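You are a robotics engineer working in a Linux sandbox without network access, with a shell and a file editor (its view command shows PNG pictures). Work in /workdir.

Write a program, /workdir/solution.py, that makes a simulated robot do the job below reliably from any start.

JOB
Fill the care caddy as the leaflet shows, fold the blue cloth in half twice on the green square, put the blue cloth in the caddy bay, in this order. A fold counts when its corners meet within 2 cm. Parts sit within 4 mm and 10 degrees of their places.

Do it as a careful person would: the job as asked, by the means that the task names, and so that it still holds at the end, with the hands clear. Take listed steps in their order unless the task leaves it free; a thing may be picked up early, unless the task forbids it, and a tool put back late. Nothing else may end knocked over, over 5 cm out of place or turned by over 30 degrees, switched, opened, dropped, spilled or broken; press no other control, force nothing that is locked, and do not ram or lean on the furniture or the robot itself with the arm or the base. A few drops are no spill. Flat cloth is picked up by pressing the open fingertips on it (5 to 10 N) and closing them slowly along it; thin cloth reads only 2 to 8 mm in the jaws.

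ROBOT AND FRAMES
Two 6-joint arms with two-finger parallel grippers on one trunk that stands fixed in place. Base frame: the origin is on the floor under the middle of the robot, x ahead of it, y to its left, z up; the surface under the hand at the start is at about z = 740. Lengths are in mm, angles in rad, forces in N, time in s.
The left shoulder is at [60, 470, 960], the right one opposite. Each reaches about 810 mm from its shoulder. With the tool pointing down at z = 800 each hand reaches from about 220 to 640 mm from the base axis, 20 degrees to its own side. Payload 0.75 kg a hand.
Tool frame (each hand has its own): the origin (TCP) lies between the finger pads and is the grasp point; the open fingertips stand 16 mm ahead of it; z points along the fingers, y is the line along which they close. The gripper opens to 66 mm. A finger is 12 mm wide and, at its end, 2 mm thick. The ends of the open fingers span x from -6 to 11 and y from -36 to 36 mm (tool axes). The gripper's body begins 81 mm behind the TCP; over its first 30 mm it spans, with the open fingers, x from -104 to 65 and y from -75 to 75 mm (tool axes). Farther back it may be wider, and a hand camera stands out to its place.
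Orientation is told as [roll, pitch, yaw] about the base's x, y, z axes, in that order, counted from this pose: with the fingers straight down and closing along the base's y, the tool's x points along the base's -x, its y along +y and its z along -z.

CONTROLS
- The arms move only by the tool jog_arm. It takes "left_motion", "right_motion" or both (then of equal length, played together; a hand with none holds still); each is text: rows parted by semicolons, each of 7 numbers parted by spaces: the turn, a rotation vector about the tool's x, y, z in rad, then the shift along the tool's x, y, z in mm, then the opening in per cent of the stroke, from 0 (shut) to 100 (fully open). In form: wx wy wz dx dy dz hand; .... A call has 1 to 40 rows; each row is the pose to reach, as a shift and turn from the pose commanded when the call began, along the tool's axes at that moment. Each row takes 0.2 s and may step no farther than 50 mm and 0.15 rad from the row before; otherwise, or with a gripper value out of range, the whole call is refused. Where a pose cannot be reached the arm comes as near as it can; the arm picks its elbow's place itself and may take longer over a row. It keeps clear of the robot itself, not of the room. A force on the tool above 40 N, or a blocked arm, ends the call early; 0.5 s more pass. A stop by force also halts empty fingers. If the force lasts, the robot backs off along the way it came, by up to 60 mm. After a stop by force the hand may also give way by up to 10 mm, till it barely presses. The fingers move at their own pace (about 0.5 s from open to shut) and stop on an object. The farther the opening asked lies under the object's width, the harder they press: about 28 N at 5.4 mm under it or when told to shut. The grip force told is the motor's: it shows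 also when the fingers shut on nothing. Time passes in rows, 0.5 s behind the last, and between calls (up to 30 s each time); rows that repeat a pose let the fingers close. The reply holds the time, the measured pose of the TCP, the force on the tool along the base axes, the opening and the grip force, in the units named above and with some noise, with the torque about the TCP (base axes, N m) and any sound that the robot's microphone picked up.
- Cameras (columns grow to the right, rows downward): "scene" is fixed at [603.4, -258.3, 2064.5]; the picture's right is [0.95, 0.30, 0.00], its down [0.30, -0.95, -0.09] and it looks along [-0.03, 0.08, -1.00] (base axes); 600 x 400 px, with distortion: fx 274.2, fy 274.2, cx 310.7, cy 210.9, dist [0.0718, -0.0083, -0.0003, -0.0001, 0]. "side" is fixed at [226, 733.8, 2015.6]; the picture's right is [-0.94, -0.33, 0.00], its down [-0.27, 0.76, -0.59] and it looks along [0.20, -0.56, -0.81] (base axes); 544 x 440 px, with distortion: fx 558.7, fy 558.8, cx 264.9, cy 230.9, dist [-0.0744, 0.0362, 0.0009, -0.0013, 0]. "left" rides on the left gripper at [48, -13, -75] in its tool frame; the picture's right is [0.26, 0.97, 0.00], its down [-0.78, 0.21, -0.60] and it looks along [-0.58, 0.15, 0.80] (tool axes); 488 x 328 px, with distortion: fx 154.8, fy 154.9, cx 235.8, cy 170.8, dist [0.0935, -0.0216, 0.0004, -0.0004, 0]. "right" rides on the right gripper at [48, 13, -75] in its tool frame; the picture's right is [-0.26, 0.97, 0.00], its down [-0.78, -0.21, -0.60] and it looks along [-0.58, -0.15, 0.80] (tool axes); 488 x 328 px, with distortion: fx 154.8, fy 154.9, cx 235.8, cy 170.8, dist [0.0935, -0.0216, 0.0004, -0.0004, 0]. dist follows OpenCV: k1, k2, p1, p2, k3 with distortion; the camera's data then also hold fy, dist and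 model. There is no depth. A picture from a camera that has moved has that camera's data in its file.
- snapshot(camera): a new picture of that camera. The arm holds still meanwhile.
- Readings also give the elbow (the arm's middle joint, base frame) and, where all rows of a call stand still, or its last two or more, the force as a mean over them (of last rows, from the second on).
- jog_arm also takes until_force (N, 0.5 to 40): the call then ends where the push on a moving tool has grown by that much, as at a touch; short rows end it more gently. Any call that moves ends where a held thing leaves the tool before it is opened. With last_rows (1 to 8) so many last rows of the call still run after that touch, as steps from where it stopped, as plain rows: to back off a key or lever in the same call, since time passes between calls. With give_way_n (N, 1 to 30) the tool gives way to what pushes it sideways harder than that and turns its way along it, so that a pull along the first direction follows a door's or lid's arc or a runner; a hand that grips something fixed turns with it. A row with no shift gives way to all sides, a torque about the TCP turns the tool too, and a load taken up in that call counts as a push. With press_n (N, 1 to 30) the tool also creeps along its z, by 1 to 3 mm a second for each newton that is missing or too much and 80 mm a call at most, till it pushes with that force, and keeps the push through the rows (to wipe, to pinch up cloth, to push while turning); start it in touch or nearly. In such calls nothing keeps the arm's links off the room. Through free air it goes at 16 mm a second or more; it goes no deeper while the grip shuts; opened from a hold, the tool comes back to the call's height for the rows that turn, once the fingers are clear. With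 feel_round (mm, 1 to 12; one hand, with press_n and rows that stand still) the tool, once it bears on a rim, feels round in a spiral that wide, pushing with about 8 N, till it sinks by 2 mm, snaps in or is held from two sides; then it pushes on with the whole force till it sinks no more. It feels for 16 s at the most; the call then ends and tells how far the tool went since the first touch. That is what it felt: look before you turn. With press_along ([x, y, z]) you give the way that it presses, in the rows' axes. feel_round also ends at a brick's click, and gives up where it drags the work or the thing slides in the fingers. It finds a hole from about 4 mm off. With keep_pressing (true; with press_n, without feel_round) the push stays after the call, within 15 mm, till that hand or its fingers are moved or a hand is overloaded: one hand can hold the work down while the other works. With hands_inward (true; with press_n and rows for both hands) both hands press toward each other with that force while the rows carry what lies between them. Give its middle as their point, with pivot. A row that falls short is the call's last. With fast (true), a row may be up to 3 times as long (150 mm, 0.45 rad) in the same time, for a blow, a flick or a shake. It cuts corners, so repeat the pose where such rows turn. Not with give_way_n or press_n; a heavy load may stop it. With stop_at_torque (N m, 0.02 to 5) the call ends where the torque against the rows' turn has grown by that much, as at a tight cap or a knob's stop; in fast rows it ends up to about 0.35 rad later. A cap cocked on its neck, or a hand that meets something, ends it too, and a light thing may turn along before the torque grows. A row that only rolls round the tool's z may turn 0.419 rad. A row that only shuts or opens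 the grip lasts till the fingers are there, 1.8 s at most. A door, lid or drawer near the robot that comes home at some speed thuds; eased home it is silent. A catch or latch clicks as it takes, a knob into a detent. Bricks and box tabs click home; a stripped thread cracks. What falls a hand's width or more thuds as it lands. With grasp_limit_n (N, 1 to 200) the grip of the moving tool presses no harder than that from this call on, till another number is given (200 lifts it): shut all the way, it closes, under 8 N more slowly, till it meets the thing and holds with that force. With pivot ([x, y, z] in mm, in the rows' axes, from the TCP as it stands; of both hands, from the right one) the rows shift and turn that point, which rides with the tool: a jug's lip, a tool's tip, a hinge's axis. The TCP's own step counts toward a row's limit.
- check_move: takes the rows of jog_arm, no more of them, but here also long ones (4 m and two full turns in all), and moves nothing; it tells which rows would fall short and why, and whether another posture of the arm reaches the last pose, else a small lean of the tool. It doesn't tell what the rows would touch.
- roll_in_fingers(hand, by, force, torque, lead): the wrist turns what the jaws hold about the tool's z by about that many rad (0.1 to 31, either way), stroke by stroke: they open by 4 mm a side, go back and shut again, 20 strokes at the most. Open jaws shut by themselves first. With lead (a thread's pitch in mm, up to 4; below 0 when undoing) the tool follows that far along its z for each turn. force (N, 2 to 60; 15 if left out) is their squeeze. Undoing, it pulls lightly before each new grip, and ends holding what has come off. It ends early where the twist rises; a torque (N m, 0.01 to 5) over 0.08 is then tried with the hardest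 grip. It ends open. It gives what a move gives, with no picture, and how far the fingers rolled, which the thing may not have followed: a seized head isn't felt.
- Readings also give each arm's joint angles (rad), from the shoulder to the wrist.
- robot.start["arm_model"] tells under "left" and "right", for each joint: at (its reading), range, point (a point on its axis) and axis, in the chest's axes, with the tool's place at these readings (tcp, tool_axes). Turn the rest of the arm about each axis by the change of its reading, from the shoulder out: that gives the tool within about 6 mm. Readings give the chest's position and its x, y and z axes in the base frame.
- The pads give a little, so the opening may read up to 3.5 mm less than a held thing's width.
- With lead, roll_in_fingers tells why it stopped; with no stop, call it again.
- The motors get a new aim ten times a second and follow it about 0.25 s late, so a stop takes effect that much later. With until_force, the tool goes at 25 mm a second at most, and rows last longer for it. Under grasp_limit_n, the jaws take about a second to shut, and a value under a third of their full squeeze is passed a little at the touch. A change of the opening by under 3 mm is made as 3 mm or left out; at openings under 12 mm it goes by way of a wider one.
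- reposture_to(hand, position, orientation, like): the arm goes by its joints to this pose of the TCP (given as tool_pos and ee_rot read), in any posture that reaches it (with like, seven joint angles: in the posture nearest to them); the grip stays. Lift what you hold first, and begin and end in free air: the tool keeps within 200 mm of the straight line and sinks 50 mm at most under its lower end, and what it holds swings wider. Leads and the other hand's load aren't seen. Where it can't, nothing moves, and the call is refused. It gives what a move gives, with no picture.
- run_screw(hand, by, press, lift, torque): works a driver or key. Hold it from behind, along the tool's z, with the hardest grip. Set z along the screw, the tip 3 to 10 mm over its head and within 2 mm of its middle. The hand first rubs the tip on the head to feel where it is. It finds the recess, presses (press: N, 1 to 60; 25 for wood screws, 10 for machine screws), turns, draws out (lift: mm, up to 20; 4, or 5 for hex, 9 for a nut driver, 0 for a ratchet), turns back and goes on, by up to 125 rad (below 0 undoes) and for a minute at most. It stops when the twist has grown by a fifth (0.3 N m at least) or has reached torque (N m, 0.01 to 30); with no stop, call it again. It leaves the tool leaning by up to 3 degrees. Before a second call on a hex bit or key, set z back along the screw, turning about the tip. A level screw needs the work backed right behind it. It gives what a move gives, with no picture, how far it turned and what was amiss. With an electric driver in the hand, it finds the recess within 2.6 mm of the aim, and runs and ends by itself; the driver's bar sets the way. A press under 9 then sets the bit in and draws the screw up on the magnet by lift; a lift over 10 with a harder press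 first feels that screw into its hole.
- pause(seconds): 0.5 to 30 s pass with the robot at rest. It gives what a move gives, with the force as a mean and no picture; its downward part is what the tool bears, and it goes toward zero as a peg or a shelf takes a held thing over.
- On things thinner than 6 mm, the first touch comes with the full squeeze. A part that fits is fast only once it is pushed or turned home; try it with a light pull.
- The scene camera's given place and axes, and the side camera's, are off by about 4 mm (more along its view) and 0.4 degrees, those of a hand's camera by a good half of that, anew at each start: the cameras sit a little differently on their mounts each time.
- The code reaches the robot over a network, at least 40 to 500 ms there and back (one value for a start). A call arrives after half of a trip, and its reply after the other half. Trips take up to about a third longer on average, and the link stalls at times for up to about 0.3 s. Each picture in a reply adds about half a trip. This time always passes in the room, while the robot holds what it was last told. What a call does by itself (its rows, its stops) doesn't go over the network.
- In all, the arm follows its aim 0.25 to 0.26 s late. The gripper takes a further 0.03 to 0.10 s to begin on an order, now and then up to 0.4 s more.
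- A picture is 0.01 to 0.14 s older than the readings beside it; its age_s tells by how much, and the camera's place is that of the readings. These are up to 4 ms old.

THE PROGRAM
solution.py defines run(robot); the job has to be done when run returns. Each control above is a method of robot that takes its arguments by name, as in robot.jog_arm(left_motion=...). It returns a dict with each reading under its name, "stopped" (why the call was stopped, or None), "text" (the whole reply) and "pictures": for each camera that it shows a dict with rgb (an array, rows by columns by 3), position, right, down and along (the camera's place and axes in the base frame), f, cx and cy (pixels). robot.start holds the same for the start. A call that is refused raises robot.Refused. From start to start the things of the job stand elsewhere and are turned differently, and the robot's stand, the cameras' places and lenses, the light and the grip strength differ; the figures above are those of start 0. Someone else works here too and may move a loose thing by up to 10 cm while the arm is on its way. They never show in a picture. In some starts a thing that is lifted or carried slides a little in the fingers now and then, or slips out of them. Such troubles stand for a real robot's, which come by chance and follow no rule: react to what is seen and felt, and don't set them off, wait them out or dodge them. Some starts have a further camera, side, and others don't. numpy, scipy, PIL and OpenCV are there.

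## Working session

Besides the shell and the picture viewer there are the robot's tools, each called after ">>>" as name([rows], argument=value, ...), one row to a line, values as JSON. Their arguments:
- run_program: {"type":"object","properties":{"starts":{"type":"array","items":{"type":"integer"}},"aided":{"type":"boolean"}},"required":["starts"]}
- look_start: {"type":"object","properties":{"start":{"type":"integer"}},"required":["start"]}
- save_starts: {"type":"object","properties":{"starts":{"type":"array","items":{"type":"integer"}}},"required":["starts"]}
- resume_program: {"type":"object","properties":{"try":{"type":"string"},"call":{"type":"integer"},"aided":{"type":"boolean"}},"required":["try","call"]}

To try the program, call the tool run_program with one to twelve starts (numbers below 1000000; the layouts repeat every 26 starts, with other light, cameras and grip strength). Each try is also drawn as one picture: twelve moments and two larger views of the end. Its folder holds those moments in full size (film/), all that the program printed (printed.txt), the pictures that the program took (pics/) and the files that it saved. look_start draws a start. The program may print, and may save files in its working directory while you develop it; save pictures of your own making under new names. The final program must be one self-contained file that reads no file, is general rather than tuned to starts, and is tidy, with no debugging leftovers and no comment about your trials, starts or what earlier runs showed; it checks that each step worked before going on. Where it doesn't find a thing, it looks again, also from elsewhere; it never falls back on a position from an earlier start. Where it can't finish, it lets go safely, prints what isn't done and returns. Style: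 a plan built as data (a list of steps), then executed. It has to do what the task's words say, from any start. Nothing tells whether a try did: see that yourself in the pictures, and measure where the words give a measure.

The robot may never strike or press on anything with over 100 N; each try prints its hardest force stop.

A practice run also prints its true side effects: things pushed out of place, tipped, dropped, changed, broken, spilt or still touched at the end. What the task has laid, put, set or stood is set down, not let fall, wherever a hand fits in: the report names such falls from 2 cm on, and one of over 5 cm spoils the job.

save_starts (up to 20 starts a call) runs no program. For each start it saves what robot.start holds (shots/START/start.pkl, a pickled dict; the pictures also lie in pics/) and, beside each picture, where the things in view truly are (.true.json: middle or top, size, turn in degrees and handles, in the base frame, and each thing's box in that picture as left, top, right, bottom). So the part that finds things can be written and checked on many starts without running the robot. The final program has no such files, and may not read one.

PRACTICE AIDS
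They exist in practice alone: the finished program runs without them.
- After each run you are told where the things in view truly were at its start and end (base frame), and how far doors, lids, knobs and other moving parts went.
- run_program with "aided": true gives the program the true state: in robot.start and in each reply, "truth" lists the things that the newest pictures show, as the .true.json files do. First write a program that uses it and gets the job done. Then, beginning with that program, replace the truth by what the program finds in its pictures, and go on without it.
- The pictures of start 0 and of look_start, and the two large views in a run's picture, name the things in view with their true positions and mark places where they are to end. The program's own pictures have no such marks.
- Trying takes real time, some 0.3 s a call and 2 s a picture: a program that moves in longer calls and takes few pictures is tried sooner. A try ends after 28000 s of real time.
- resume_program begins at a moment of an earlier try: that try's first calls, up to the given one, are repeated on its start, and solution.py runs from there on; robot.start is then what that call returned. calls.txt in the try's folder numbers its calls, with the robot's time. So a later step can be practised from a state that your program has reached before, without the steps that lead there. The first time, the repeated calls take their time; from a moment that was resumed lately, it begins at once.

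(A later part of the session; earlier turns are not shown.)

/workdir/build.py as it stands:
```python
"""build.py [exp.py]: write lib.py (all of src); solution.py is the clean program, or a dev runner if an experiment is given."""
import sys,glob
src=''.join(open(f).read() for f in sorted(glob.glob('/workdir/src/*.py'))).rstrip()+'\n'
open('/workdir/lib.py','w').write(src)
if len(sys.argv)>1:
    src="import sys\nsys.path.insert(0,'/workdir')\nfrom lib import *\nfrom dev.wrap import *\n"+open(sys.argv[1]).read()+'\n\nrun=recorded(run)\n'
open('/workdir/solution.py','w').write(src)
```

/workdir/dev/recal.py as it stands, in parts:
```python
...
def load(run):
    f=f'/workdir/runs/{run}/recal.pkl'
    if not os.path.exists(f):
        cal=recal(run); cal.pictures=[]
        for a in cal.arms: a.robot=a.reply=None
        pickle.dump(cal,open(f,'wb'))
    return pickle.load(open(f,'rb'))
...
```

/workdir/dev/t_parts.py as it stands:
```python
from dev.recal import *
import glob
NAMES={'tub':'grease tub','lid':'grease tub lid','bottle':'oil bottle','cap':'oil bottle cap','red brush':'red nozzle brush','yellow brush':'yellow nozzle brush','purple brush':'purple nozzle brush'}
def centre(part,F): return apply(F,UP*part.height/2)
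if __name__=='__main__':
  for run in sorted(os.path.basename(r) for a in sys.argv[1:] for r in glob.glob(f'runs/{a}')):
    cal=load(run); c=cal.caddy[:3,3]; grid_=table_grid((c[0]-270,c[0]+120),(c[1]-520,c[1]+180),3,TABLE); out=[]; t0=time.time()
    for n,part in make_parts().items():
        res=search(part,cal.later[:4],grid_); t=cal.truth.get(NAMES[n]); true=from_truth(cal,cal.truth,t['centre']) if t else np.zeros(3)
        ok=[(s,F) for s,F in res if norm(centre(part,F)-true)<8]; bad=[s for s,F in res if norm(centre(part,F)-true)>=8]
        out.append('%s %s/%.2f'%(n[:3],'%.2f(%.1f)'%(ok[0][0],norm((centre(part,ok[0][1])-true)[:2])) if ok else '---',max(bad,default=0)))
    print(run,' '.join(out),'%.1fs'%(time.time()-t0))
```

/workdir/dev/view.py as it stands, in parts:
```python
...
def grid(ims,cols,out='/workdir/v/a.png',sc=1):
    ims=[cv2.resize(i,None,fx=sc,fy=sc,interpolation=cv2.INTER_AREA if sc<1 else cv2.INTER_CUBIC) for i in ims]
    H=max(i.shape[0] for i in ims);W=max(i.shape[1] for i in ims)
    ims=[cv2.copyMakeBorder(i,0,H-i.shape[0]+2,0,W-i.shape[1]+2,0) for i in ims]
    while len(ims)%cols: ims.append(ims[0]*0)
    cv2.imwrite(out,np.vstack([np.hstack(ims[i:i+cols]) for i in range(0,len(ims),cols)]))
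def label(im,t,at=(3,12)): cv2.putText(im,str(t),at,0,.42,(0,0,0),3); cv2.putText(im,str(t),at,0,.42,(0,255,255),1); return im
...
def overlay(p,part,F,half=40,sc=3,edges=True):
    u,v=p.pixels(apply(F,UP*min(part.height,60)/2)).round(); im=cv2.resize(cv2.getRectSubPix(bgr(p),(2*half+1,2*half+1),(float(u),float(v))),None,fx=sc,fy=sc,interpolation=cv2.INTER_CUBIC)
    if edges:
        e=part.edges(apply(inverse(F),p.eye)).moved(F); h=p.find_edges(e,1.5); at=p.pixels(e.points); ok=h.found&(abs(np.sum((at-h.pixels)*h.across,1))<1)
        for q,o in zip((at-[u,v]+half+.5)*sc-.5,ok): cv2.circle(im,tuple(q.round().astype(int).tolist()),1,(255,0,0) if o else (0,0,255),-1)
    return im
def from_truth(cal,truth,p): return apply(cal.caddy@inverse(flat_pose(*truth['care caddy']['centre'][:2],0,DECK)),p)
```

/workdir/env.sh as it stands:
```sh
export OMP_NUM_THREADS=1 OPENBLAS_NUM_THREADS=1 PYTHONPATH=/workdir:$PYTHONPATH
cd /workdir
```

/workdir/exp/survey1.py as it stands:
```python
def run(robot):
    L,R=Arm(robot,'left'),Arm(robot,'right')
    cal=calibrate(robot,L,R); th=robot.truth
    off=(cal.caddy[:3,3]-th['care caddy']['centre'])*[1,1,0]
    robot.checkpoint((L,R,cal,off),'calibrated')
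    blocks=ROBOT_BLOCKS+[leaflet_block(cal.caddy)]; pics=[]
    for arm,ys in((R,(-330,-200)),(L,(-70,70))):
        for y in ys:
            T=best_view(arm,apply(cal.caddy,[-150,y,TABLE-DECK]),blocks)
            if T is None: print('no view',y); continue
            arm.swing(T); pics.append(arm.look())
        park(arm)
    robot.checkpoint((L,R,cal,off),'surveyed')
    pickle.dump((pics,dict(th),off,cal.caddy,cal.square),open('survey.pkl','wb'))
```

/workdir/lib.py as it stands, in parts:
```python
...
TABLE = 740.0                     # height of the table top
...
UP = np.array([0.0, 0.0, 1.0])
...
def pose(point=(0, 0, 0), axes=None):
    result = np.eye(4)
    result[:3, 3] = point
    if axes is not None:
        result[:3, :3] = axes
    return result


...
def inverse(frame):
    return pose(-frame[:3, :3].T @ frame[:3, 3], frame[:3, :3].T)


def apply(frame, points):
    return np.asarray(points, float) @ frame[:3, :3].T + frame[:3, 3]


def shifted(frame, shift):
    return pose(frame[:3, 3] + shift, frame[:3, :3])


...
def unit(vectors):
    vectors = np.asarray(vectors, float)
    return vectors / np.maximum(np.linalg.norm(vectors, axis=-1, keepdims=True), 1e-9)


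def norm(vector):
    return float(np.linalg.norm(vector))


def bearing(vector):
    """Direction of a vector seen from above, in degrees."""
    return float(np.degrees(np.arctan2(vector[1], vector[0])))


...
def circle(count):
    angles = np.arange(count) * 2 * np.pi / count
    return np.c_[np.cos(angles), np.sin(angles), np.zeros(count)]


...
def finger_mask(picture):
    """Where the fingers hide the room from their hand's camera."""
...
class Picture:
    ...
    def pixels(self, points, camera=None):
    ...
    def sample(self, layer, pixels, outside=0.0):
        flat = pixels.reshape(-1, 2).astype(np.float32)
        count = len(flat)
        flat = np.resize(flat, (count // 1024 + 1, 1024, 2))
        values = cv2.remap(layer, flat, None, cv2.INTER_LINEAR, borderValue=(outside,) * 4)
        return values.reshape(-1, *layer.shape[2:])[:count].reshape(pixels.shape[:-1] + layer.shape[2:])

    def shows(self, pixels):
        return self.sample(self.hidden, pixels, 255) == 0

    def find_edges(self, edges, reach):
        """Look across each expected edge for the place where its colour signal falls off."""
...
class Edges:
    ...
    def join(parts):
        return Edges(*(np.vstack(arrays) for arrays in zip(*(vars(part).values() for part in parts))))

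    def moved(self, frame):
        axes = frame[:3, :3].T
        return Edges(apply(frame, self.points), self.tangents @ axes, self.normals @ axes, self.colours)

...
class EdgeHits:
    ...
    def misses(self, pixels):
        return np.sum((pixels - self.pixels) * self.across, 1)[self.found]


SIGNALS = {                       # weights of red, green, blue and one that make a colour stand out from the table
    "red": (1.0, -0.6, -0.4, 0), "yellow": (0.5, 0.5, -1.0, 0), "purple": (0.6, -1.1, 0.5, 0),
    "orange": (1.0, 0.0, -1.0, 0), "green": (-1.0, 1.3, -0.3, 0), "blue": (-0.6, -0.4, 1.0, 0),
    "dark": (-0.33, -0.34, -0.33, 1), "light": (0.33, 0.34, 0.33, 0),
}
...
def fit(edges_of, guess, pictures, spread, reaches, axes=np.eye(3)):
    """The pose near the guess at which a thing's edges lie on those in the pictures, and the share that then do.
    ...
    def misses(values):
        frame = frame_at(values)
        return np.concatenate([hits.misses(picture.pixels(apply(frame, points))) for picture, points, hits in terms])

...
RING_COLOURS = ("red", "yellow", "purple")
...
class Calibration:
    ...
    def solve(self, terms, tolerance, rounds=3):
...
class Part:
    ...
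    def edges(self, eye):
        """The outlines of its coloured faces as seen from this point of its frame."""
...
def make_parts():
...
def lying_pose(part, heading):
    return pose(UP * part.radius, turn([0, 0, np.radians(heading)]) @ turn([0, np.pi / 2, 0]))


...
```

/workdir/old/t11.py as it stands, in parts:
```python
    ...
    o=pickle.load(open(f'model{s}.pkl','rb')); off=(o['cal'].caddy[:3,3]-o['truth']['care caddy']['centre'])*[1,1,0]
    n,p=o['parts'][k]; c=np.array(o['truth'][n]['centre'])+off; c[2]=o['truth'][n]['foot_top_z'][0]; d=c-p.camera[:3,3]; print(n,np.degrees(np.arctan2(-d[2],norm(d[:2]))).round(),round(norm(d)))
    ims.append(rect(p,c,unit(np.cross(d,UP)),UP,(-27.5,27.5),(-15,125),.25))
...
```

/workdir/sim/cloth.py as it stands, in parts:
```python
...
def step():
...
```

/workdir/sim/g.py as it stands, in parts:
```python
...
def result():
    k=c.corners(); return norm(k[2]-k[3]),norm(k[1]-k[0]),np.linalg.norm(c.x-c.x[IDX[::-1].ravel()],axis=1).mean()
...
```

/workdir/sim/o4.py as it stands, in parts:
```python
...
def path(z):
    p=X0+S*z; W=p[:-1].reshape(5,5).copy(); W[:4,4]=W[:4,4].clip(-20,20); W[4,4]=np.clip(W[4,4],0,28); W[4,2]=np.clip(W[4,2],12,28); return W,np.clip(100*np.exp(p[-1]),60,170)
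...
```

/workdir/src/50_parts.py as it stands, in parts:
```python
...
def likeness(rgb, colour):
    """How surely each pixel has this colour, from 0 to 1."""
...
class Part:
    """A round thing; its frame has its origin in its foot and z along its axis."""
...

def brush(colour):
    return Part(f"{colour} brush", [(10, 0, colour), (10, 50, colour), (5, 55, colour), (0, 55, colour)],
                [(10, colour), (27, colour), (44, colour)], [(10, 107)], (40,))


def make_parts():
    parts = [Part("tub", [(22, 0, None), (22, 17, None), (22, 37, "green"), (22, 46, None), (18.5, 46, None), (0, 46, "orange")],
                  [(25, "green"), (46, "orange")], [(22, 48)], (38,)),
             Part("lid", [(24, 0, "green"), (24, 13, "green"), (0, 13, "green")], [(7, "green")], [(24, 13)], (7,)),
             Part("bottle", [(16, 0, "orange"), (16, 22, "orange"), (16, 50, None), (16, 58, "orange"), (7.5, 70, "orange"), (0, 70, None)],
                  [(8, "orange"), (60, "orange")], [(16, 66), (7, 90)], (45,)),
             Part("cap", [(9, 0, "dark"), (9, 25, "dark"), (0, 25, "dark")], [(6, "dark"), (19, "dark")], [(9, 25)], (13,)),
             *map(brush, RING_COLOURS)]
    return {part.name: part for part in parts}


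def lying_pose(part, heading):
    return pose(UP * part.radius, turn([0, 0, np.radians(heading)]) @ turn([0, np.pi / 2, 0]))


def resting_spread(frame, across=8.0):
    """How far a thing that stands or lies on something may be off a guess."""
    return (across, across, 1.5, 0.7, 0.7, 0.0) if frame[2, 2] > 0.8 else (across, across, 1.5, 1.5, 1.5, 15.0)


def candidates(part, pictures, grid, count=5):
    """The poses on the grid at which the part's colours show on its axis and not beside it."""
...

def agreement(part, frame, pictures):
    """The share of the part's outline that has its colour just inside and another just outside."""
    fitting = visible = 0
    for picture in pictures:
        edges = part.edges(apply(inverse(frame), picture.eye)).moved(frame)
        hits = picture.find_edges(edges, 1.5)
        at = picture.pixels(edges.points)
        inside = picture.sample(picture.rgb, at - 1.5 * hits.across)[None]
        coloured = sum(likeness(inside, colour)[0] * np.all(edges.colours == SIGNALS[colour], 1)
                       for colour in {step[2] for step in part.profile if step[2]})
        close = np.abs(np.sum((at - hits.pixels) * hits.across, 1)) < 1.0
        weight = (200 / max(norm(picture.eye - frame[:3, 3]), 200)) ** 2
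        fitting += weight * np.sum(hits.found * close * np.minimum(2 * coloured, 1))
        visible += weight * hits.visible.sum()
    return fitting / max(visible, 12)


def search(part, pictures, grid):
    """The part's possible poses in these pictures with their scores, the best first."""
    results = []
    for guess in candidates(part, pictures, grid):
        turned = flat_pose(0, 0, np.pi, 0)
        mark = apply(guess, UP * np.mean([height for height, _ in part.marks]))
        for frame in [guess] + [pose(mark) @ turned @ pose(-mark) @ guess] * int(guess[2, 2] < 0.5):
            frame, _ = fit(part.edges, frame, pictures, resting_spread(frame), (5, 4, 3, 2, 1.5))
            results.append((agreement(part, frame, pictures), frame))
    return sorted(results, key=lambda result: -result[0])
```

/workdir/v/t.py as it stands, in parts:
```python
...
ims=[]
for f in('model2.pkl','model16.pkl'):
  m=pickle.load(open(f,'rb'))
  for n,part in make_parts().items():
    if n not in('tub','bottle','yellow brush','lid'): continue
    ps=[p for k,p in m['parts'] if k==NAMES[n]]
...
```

View /workdir/v/a.png

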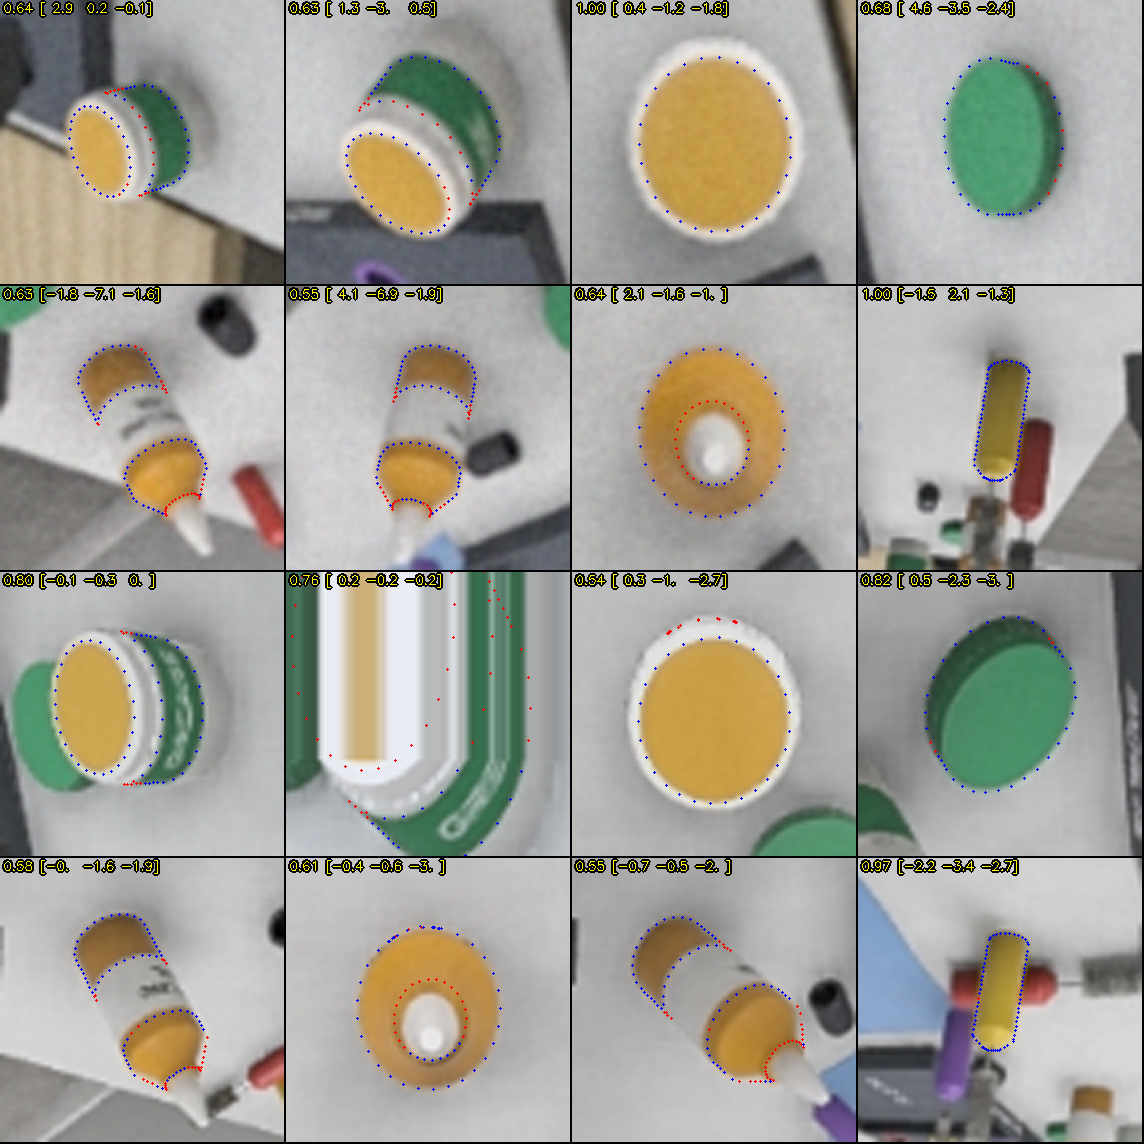

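```bash
cd /workdir; . env.sh; cat > dev/fit_shapes.py <<'E'
from dev.t_parts import *
sets={n:[] for n in NAMES}
def start_pose(cal,truth,n,part):
    t=truth.get(NAMES[n])
    if not t or (t['tilt']>1 and n!='cap'): return None
    c=from_truth(cal,truth,t['centre'])
    if n=='cap':
        F=lying_pose(part,t['yaw']); return shifted(F,np.r_[c[:2],TABLE]-centre(part,F)*[1,1,0])
    return pose(np.r_[c[:2],t['foot_top_z'][0]])
P=make_parts()
for f in('model2.pkl','model16.pkl'):
  m=pickle.load(open(f,'rb'))
  for n,part in P.items():
    F=start_pose(m['cal'],m['truth'],n,part)
    for k,p in m['parts']:
        if k==NAMES[n] and F is not None: p.hidden=finger_mask(p); sets[n].append((F,[p]))
for run in sorted(glob.glob('runs/039*')):
    cal=load(os.path.basename(run))
    for n,part in P.items():
        F=start_pose(cal,cal.truth,n,part)
        if F is not None: sets[n]+=[(F,[p]) for p in cal.later if norm(p.eye-F[:3,3])<340]
MODELS={
 'tub':([22,17,36,18.5,47],lambda v:[(v[0],0,None),(v[0],v[1],None),(v[0],v[2],'green'),(v[0],v[4],None),(v[3],v[4],None),(0,v[4],'orange')]),
 'lid':([24,13],lambda v:[(v[0],0,'green'),(v[0],v[1],'green'),(0,v[1],'green')]),
 'bottle':([16,21,50,58,7,67,70],lambda v:[(v[0],0,'orange'),(v[0],v[1],'orange'),(v[0],v[2],None),(v[0],v[3],'orange'),(v[4],v[5],'orange'),(0,v[5],None)]),
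 'yellow brush':([10,50,5,55],lambda v,c='yellow':[(v[0],0,c),(v[0],v[1],c),(v[2],v[3],c),(0,v[3],c)]),
 'red brush':([10,50,5,55],lambda v,c='red':[(v[0],0,c),(v[0],v[1],c),(v[2],v[3],c),(0,v[3],c)]),
 'purple brush':([10,50,5,55],lambda v,c='purple':[(v[0],0,c),(v[0],v[1],c),(v[2],v[3],c),(0,v[3],c)])}
for n,(v,prof) in MODELS.items():
    part=P[n]; v=np.array(v,float); Fs=[F for F,_ in sets[n]]
    for it in range(4):
        part.profile=prof(v); N=np.eye(len(v))*.5; b=np.zeros(len(v)); sh=[]
        for k,(F0,(p,)) in enumerate(sets[n]):
            F,s=fit(part.edges,Fs[k],[p],(5,5,0,0,0,0),(4,2.5,1.5) if it==0 else (1.5,)); Fs[k]=F; sh.append(s)
            if s<.4: continue
            eye=apply(inverse(F),p.eye); e=part.edges(eye); h=p.find_edges(e.moved(F),2); r=h.misses(p.pixels(apply(F,e.points))); J=[]
            for d in np.eye(len(v)+2)*1e-3:
                part.profile=prof(v+d[:-2]); e2=part.edges(eye)
                J.append((h.misses(p.pixels(apply(shifted(F,[*d[-2:],0]),e2.points)))-r)/1e-3 if len(e2.points)==len(e.points) else 0*r)
            part.profile=prof(v); J=np.array(J).T; w=1/(1+(r/.7)**2); A=J.T@(w[:,None]*J); g=J.T@(w*r); K=A[:-2,-2:]@np.linalg.inv(A[-2:,-2:]+.1*np.eye(2))
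            N+=A[:-2,:-2]-K@A[-2:,:-2]; b+=g[:-2]-K@g[-2:]
        v=v-np.linalg.solve(N,b)
    err=np.array([(F-F0)[:2,3] for F,(F0,_),s in zip(Fs,sets[n],sh) if s>.5])
    print(n,v,len(sh),'share %.2f'%np.median(sh),'err mean',err.mean(0),'sd',err.std(0))
E
python dev/fit_shapes.py; cat v/o4S.txt v/o4H.txt | tail
```

```text
tub [22.4 17.  36.  17.8 46.4] 31 share 0.75 err mean [ 0.4 -0.1] sd [0.8 1.4]
lid [23.8  8.9] 35 share 1.00 err mean [ 0.3 -0.7] sd [1.2 2.2]
bottle [15.9 19.7 47.  54.3  5.8 69.2 70. ] 32 share 0.72 err mean [ 0.3 -1.5] sd [1.6 1.9]
yellow brush [ 9.5 49.3  4.2 54. ] 33 share 0.91 err mean [ 0.1 -2.2] sd [1.8 1.9]
red brush [ 9.6 48.9  4.4 53.4] 33 share 0.88 err mean [-0.5 -1.4] sd [1.1 1.2]
purple brush [ 9.5 49.2  6.  53.9] 43 share 0.80 err mean [ 0.4 -1.2] sd [1.  1.4]
6/2/4 3/4/3 4/5/4 12/6/7 4/4/5 2/17/9 3/6/3 7/90/41 5/3/5 3/9/5 14/66/16 9/63/29
it 75 best 29.5 median 47.9 sigma 0.30 t 1304
[[126, -16, 111, 141, -8], [-25, -35, 72, 201, -11], [11, 19, 136, 242, 5], [32, 113, 68, 123, -20], [16, 118, 26, 124, 14]] 170
2/2/2 5/5/4 2/11/5 9/9/6 7/10/6 9/18/11 2/6/3 7/85/33 4/3/3 6/7/5 16/131/29 12/58/30
it 25 best 28.2 median 78.7 sigma 0.46 t 460
[[159, 61, 125, 200, 4], [91, -32, 132, 223, -8], [17, -49, 124, 185, 2], [-10, 100, 94, 141, 14], [22, 125, 16, 126, 28]] 72
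3/9/4 12/20/16 22/9/12 7/10/14 22/21/21 5/22/21 34/12/20 18/68/29 12/28/18 9/17/14 11/70/26 10/50/22
it 50 best 24.9 median 64.4 sigma 0.33 t 1083
[[176, 72, 119, 209, 8], [79, -37, 124, 222, -10], [4, -39, 143, 181, 2], [2, 90, 87, 152, 20], [21, 129, 16, 123, 23]] 73
6/21/9 11/6/12 8/19/8 5/6/14 4/4/3 3/12/16 17/9/10 12/73/33 9/29/18 7/11/16 7/89/25 6/45/23
```

```bash
cd /workdir; . env.sh; python - <<'E'
s=open('src/50_parts.py').read()
a=s.index('def brush(colour)'); b=s.index('def lying_pose')
s=s[:a]+'''def make_parts():
    parts = [
        Part("tub", [(22.2, 0, None), (22.2, 17, None), (22.2, 36, "green"), (22.2, 46.4, None), (17.9, 46.4, None),
                     (0, 46.4, "orange")], [(25, "green"), (46, "orange")], [(22, 48)], (38,)),
        Part("lid", [(23.9, 0.5, "green"), (23.9, 13, "green"), (0, 13, "green")], [(7, "green")], [(24, 13)], (7,)),
        Part("bottle", [(15.9, 0, "orange"), (15.9, 19.7, "orange"), (15.9, 47, None), (15.9, 54.3, "orange"),
                        (5.8, 69.2, "orange"), (0, 69.2, None)], [(8, "orange"), (58, "orange")], [(16, 66), (7, 90)], (45,)),
        Part("cap", [(9, 0, "dark"), (9, 25, "dark"), (0, 25, "dark")], [(6, "dark"), (19, "dark")], [(9, 25)], (13,))]
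    parts += [Part(colour, [(9.8, 0, colour), (9.8, 49.4, colour), (4.6, 54.3, colour), (0, 54.3, colour)],
                   [(10, colour), (27, colour), (44, colour)], [(10, 107)], (40,)) for colour in RING_COLOURS]
    return {part.name: part for part in parts}


'''+s[b:]
open('src/50_parts.py','w').write(s)
E
sed -i "s/'red brush'/'red'/; s/'yellow brush'/'yellow'/; s/'purple brush'/'purple'/" dev/t_parts.py; python build.py exp/survey1.py
cat > v/t.py <<'E'
from dev.t_parts import *
ims=[]; part=make_parts()['cap']; items=[]
for f in('model2.pkl','model16.pkl'):
  m=pickle.load(open(f,'rb')); ps=[p for k,p in m['parts']]
  for p in ps: p.hidden=finger_mask(p)
  items.append((m['cal'],m['truth'],ps))
for run in sorted(glob.glob('runs/039*')): cal=load(os.path.basename(run)); items.append((cal,cal.truth,cal.later))
for cal,truth,ps in items:
    t=truth.get(NAMES['cap'])
    if not t: continue
    c=from_truth(cal,truth,t['centre']); F0=lying_pose(part,t['yaw']); F0=shifted(F0,np.r_[c[:2],TABLE]-centre(part,F0)*[1,1,0])
    for p in sorted([p for p in ps if p.shows(p.pixels(c)[None])[0]],key=lambda p:norm(p.eye-c))[:4 if len(ps)>4 else 2]:
        F,sh=fit(part.edges,F0,[p],resting_spread(F0),(5,4,3,2,1.5)); face=unit(p.eye-c)@F[:3,2]
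        q=p.pixels(apply(F,[[0,0,0 if face<0 else 25],[0,0,12]])); v=p.sample(p.rgb,q).mean(1)
        ims.append(label(label(overlay(p,part,F,16,5,False),'%.2f %.2f %.2f'%(face,*v)),'%d %.0f %.2f'%(norm(p.eye-c),bearing(F[:3,2])-t['yaw'],sh),(3,160)))
grid(ims,8)
E
python v/t.py
```

```text
(no output)
```

View /workdir/v/a.png

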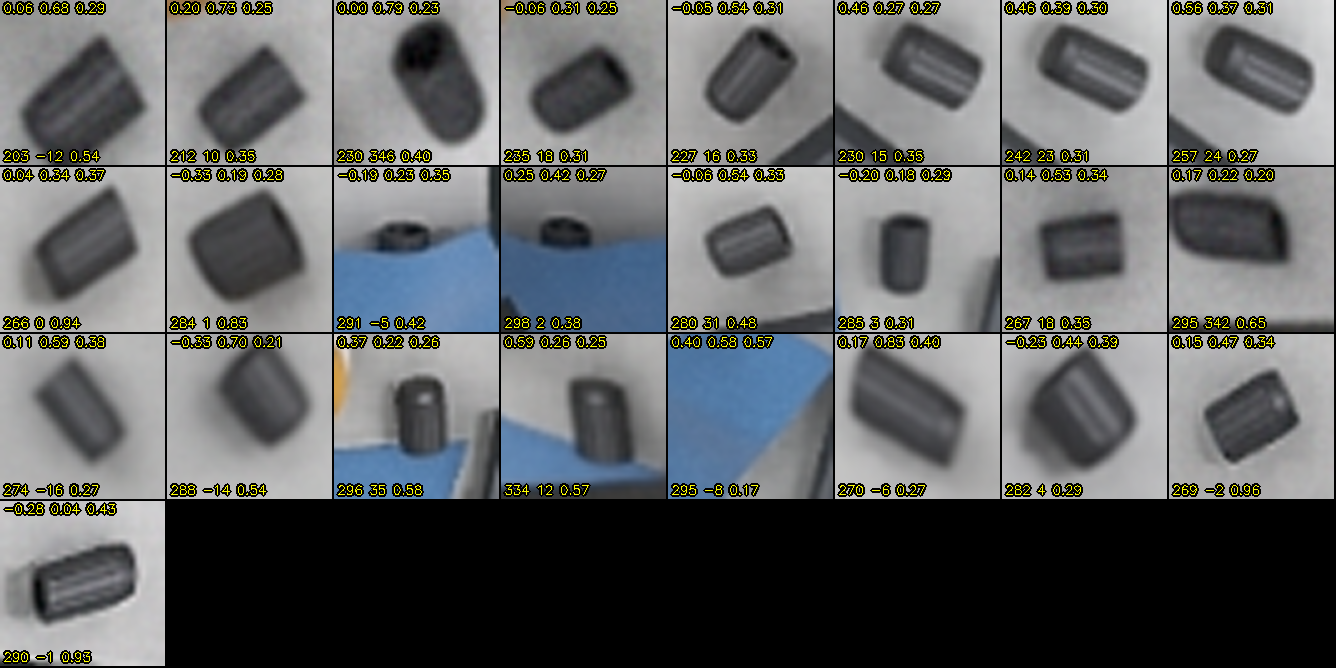

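```bash
cd /workdir; . env.sh; cat > v/t.py <<'E'
from dev.t_parts import *
ims=[]; part=make_parts()['cap']; items=[]
part.profile=[(9,0,'dark'),(9,21,'dark'),(6.5,25,'dark'),(0,25,'dark')]
for f in('model2.pkl','model16.pkl'):
  m=pickle.load(open(f,'rb')); ps=[p for k,p in m['parts']]
  for p in ps: p.hidden=finger_mask(p)
  items.append((m['cal'],m['truth'],ps))
for run in sorted(glob.glob('runs/039*')): cal=load(os.path.basename(run)); items.append((cal,cal.truth,cal.later))
for cal,truth,ps in items:
    t=truth.get(NAMES['cap'])
    if not t: continue
    c=from_truth(cal,truth,t['centre']); F0=lying_pose(part,t['yaw']-90); F0=shifted(F0,np.r_[c[:2],TABLE]-centre(part,F0)*[1,1,0]); out=[]
    for p in sorted([p for p in ps if p.shows(p.pixels(c)[None])[0]],key=lambda p:norm(p.eye-c))[:8]:
        F,sh=fit(part.edges,F0,[p],resting_spread(F0),(5,4,3,2,1.5)); face=unit(p.eye-c)@F[:3,2]
        q=p.pixels(apply(F,[[0,0,0 if face<0 else 25],[0,0,12]])); v=p.sample(p.rgb,q).mean(1)
        out.append('%.2f:%.2f/%.2f(%d,%.0f,%.1f)'%(face,*v,norm(p.eye-c),(bearing(F[:3,2])-t['yaw']+270)%360-180,sh))
    print(*out)
E
python v/t.py
```

```text
0.04:0.54/0.36(203,-16,0.9) 0.09:0.52/0.32(212,-16,0.9) 0.70:0.05/0.26(230,-17,1.0) 0.43:0.11/0.25(235,-16,1.0) 0.18:0.51/0.57(254,-24,0.2) 0.29:0.68/0.63(255,-8,0.3) 0.66:0.06/0.25(266,-14,1.0) -0.49:0.20/0.34(268,-20,0.8)
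0.41:0.13/0.32(227,-20,1.0) -0.29:0.26/0.40(230,-20,1.0) -0.39:0.24/0.50(242,-21,1.0) -0.44:0.21/0.45(257,-20,1.0) -0.75:0.16/0.46(271,-21,1.0) -0.64:0.15/0.37(276,-22,1.0) 0.71:0.04/0.30(292,-20,1.0) 0.04:0.63/0.36(301,-17,1.0)
0.03:0.56/0.34(266,-22,0.4) -0.11:0.73/0.23(284,-8,0.5)
-0.38:0.16/0.60(291,1,0.4) -0.40:0.14/0.41(298,-3,0.5)
0.25:0.33/0.37(280,-20,1.0)
-0.38:0.12/0.29(285,26,1.0)
-0.02:0.36/0.35(267,-15,1.0) 0.42:0.10/0.27(295,-16,1.0) -0.49:0.18/0.51(308,-14,1.0) -0.71:0.18/0.42(382,-17,1.0)
-0.03:0.54/0.41(274,19,1.0) -0.29:0.22/0.33(288,19,1.0)
-0.40:0.23/0.28(296,-30,1.0) -0.20:0.25/0.30(334,-20,0.8)
-0.18:0.53/0.54(295,-12,0.2)
0.15:0.49/0.41(270,14,1.0) -0.24:0.21/0.40(282,15,1.0) 0.50:0.22/0.35(328,14,1.0) -0.49:0.02/0.27(339,15,0.9)
-0.06:0.85/0.32(269,-2,0.5) -0.27:0.22/0.37(290,-4,0.5)
```

```bash
cd /workdir; . env.sh; python - <<'E'
s=open('src/50_parts.py').read()
s=s.replace('''[(9, 0, "dark"), (9, 25, "dark"), (0, 25, "dark")], [(6,''','''[(9, 0, "dark"), (9, 21, "dark"), (6.5, 25, "dark"), (0, 25, "dark")],
             [(6,''')
a=s.index('def agreement')
s=s[:a]+'''def agreement(part, frame, pictures):
    """The share of the part's outline that shows as an edge with its colour just inside and another just outside."""
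    fitting = visible = 0
    for picture in pictures:
        edges = part.edges(apply(inverse(frame), picture.eye)).moved(frame)
        if not len(edges.points):
            continue
        hits, at = picture.find_edges(edges, 1.5), picture.pixels(edges.points)
        sides = picture.sample(picture.rgb, np.array([at - 1.5 * hits.across, at + 2.5 * hits.across]))
        inside, outside = sum(likeness(sides, colour) * np.all(edges.colours == SIGNALS[colour], 1)
                              for colour in {step[2] for step in part.profile if step[2]})
        close = np.abs(np.sum((at - hits.pixels) * hits.across, 1)) < 1.0
        weight = (200 / max(norm(picture.eye - frame[:3, 3]), 200)) ** 2
        fitting += weight * np.sum(hits.found * close * np.clip(2 * (inside - outside), 0, 1))
        visible += weight * hits.visible.sum()
    return fitting / max(visible, 12)


def end_for_end(part, frame):
    """A lying part's pose with its coloured length turned round."""
    middle = np.mean([height for height, _ in part.marks])
    return frame @ pose(2 * middle * UP, np.diag([1.0, -1.0, -1.0]))


def right_way_round(part, frame, pictures):
    """From -1 to 1, how surely a lying cap's black mouth or a brush's bristles are at the end where the pose has them."""
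    votes = 0.0
    for picture, (sign, way) in itertools.product(pictures, ((1, frame), (-1, end_for_end(part, frame)))):
        if part.name == "cap":
            pixels = picture.pixels(apply(way, 2 * circle(5)))
            facing = unit(way[:3, 3] - picture.eye) @ way[:3, 2]
            if facing > 0.4 and picture.shows(pixels).all():
                votes += sign * 3 * (facing - 0.4) * np.clip((0.11 - picture.sample(picture.rgb, pixels).mean()) * 20, -1, 1)
        elif part.name in RING_COLOURS:
            axis = apply(way, np.arange(76, 102, 3)[:, None] * UP)
            aside = 13 * unit(np.cross(axis - picture.eye, way[:3, 2]))
            pixels = picture.pixels(np.array([axis, axis + aside, axis - aside]))
            if picture.shows(pixels).all():
                on, *beside = picture.sample(picture.rgb, pixels)
                votes += sign * 2 * np.median(np.min(np.linalg.norm(beside - on, axis=-1), 0))
    return float(np.clip(votes, -1, 1))


def search(part, pictures, grid):
    """The part's possible poses in these pictures with their scores, the best first."""
    results = []
    for guess in candidates(part, pictures, grid):
        pair = []
        for frame in [guess] if guess[2, 2] > 0.5 else [guess, end_for_end(part, guess)]:
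            frame, _ = fit(part.edges, frame, pictures, resting_spread(frame), (5, 4, 3, 2, 1.5))
            score = agreement(part, frame, pictures)
            pair.append((score + 0.3 * (frame[2, 2] < 0.5) * right_way_round(part, frame, pictures), score, frame))
        results.append(max(pair, key=lambda option: option[0])[1:])
    return sorted(results, key=lambda result: -result[0])


'''
open('src/50_parts.py','w').write(s)
s=open('dev/t_parts.py').read()
s=s.replace("    print(run,' '.join(out)","""        if n=='cap' or (ok and bad and max(bad)>ok[0][0]-.15): more+=[f'   {n}: '+' '.join('%.2f%s%s%s'%(s,(centre(part,F)-c)[:2].round(),'U' if F[2,2]>.5 else 'L%.1f'%right_way_round(part,F,cal.later[:5]),'*'*(norm(centre(part,F)-true)<8)) for s,F in res[:3])]
    print(run,' '.join(out)""").replace("out=[];","out=[]; more=[];").replace("%(time.time()-t0))","%(time.time()-t0),*more,sep='\\n' if 0 else ' ')").replace('later[:4]','later[:5]')
open('dev/t_parts.py','w').write(s)
E
python build.py exp/survey1.py;python dev/t_parts.py '039*' | tr -s ' '
```

```text
039_start0 tub 0.55(0.8)/0.26 lid 0.80(0.6)/0.20 bot 0.44(2.7)/0.23 cap 0.95(2.8)/0.35 red 0.82(1.7)/0.34 yel 0.86(2.8)/0.33 pur 1.00(0.8)/0.48 9.0s cap: 0.95[-196. -321.]L0.6* 0.52[-194. -324.]U* 0.35[-271. -157.]L0.0
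039_start11 tub 0.49(0.5)/0.26 lid 0.89(0.8)/0.25 bot 0.58(0.9)/0.20 cap ---/0.46 red 0.64(1.8)/0.40 yel 0.89(1.5)/0.25 pur 0.73(0.2)/0.32 8.7s cap: 0.46[-273. -351.]L0.0 0.43[-273. -344.]L0.0 0.35[-272. -228.]L0.2
039_start16 tub 0.73(0.7)/0.39 lid 0.81(0.7)/0.25 bot 0.76(0.8)/0.20 cap 1.00(1.2)/0.53 red 0.61(0.4)/0.36 yel 0.72(2.1)/0.29 pur 0.92(1.7)/0.34 6.1s cap: 1.00[-127. -115.]L0.0* 0.53[-271. -160.]L0.0 0.51[-271. -123.]L0.0
039_start17 tub 0.39(1.1)/0.26 lid 0.84(0.9)/0.20 bot 0.72(1.3)/0.18 cap 1.00(1.6)/0.43 red 0.78(0.3)/0.37 yel 0.89(0.8)/0.30 pur 0.94(1.7)/0.37 4.7s tub: 0.39[-209. 140.]U* 0.26[-173. 21.]L0.0 0.23[-173. 28.]L0.0 cap: 1.00[ -92. -184.]L0.0* 0.80[ -95. -185.]U* 0.43[-270. -430.]L0.0
039_start2 tub 0.61(0.5)/0.22 lid 0.83(0.7)/0.25 bot 0.48(1.9)/0.23 cap 0.78(3.0)/0.47 red 0.53(3.6)/0.41 yel 0.71(3.8)/0.33 pur 0.92(2.5)/0.40 4.6s cap: 0.78[-161. -58.]L1.0* 0.65[-161. -59.]U* 0.47[-272. -164.]L0.0 red: 0.53[-222. -188.]U* 0.41[72. 77.]L-0.0 0.37[81. 73.]L0.0
039_start20 tub 0.45(1.6)/0.26 lid 0.79(1.0)/0.28 bot 0.57(2.1)/0.22 cap 0.98(1.3)/0.45 red 1.00(1.6)/0.43 yel 0.74(1.7)/0.31 pur 0.92(2.8)/0.35 5.0s cap: 0.98[-172. 44.]L0.0* 0.47[-174. 41.]U* 0.45[-274. -167.]L0.0
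039_start22 tub 0.60(1.1)/0.28 lid 0.79(0.9)/0.25 bot 0.67(3.6)/0.32 cap 1.00(3.2)/0.51 red 0.86(3.2)/0.35 yel 0.92(2.5)/0.44 pur 1.00(3.3)/0.93 6.1s cap: 1.00[ -90. -180.]L0.0* 0.74[ -95. -182.]U* 0.51[-272. -308.]L0.0 purple: 1.00[-118. -103.]U* 0.93[-129. -98.]L-0.1 0.88[ -79. -124.]L0.1
039_start25 tub 0.55(0.8)/0.28 lid 0.80(0.9)/0.32 bot 0.61(2.6)/0.24 cap ---/0.43 red 0.81(2.2)/0.34 yel 0.89(2.7)/0.38 pur 0.80(1.3)/0.50 8.0s cap: 0.43[-273. -208.]L0.0 0.38[-274. -482.]L0.0 0.31[-273. -269.]L0.5
039_start3 tub 0.36(1.0)/0.22 lid 0.81(0.5)/0.24 bot ---/0.26 cap ---/0.55 red 0.86(1.9)/0.43 yel 0.85(1.9)/0.30 pur 0.81(0.8)/0.51 5.0s tub: 0.36[-202. 137.]U* 0.22[-206. 14.]L0.0 0.21[-117. -243.]U cap: 0.55[-269. -339.]L0.0 0.49[-270. -280.]L0.0 0.48[-270. -241.]L0.0
039_start4 tub 0.44(0.5)/0.25 lid 0.73(0.1)/0.16 bot 0.40(2.4)/0.25 cap 0.86(1.4)/0.58 red 0.74(2.0)/0.32 yel 0.88(2.8)/0.36 pur 0.86(1.8)/0.56 5.0s cap: 0.86[-212. -123.]L0.4* 0.58[-272. -168.]L0.0 0.43[-271. -384.]L0.0
039_start6 tub 0.57(0.6)/0.28 lid 0.85(1.0)/0.23 bot 0.65(1.3)/0.31 cap 0.99(1.8)/0.65 red 0.90(0.9)/0.47 yel 0.80(2.5)/0.46 pur 0.96(1.4)/0.68 4.3s cap: 0.99[-172. -227.]L0.0* 0.65[-90. -82.]L0.0 0.57[-174. -225.]U*
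039_start9 tub 0.55(0.4)/0.25 lid 0.80(1.4)/0.23 bot 0.72(0.6)/0.27 cap ---/0.40 red 0.86(0.8)/0.41 yel 0.92(0.5)/0.31 pur 0.78(1.0)/0.45 4.3s cap: 0.40[-273. -270.]L0.6 0.40[-272. -177.]L0.0 0.39[-272. -216.]L0.2
```

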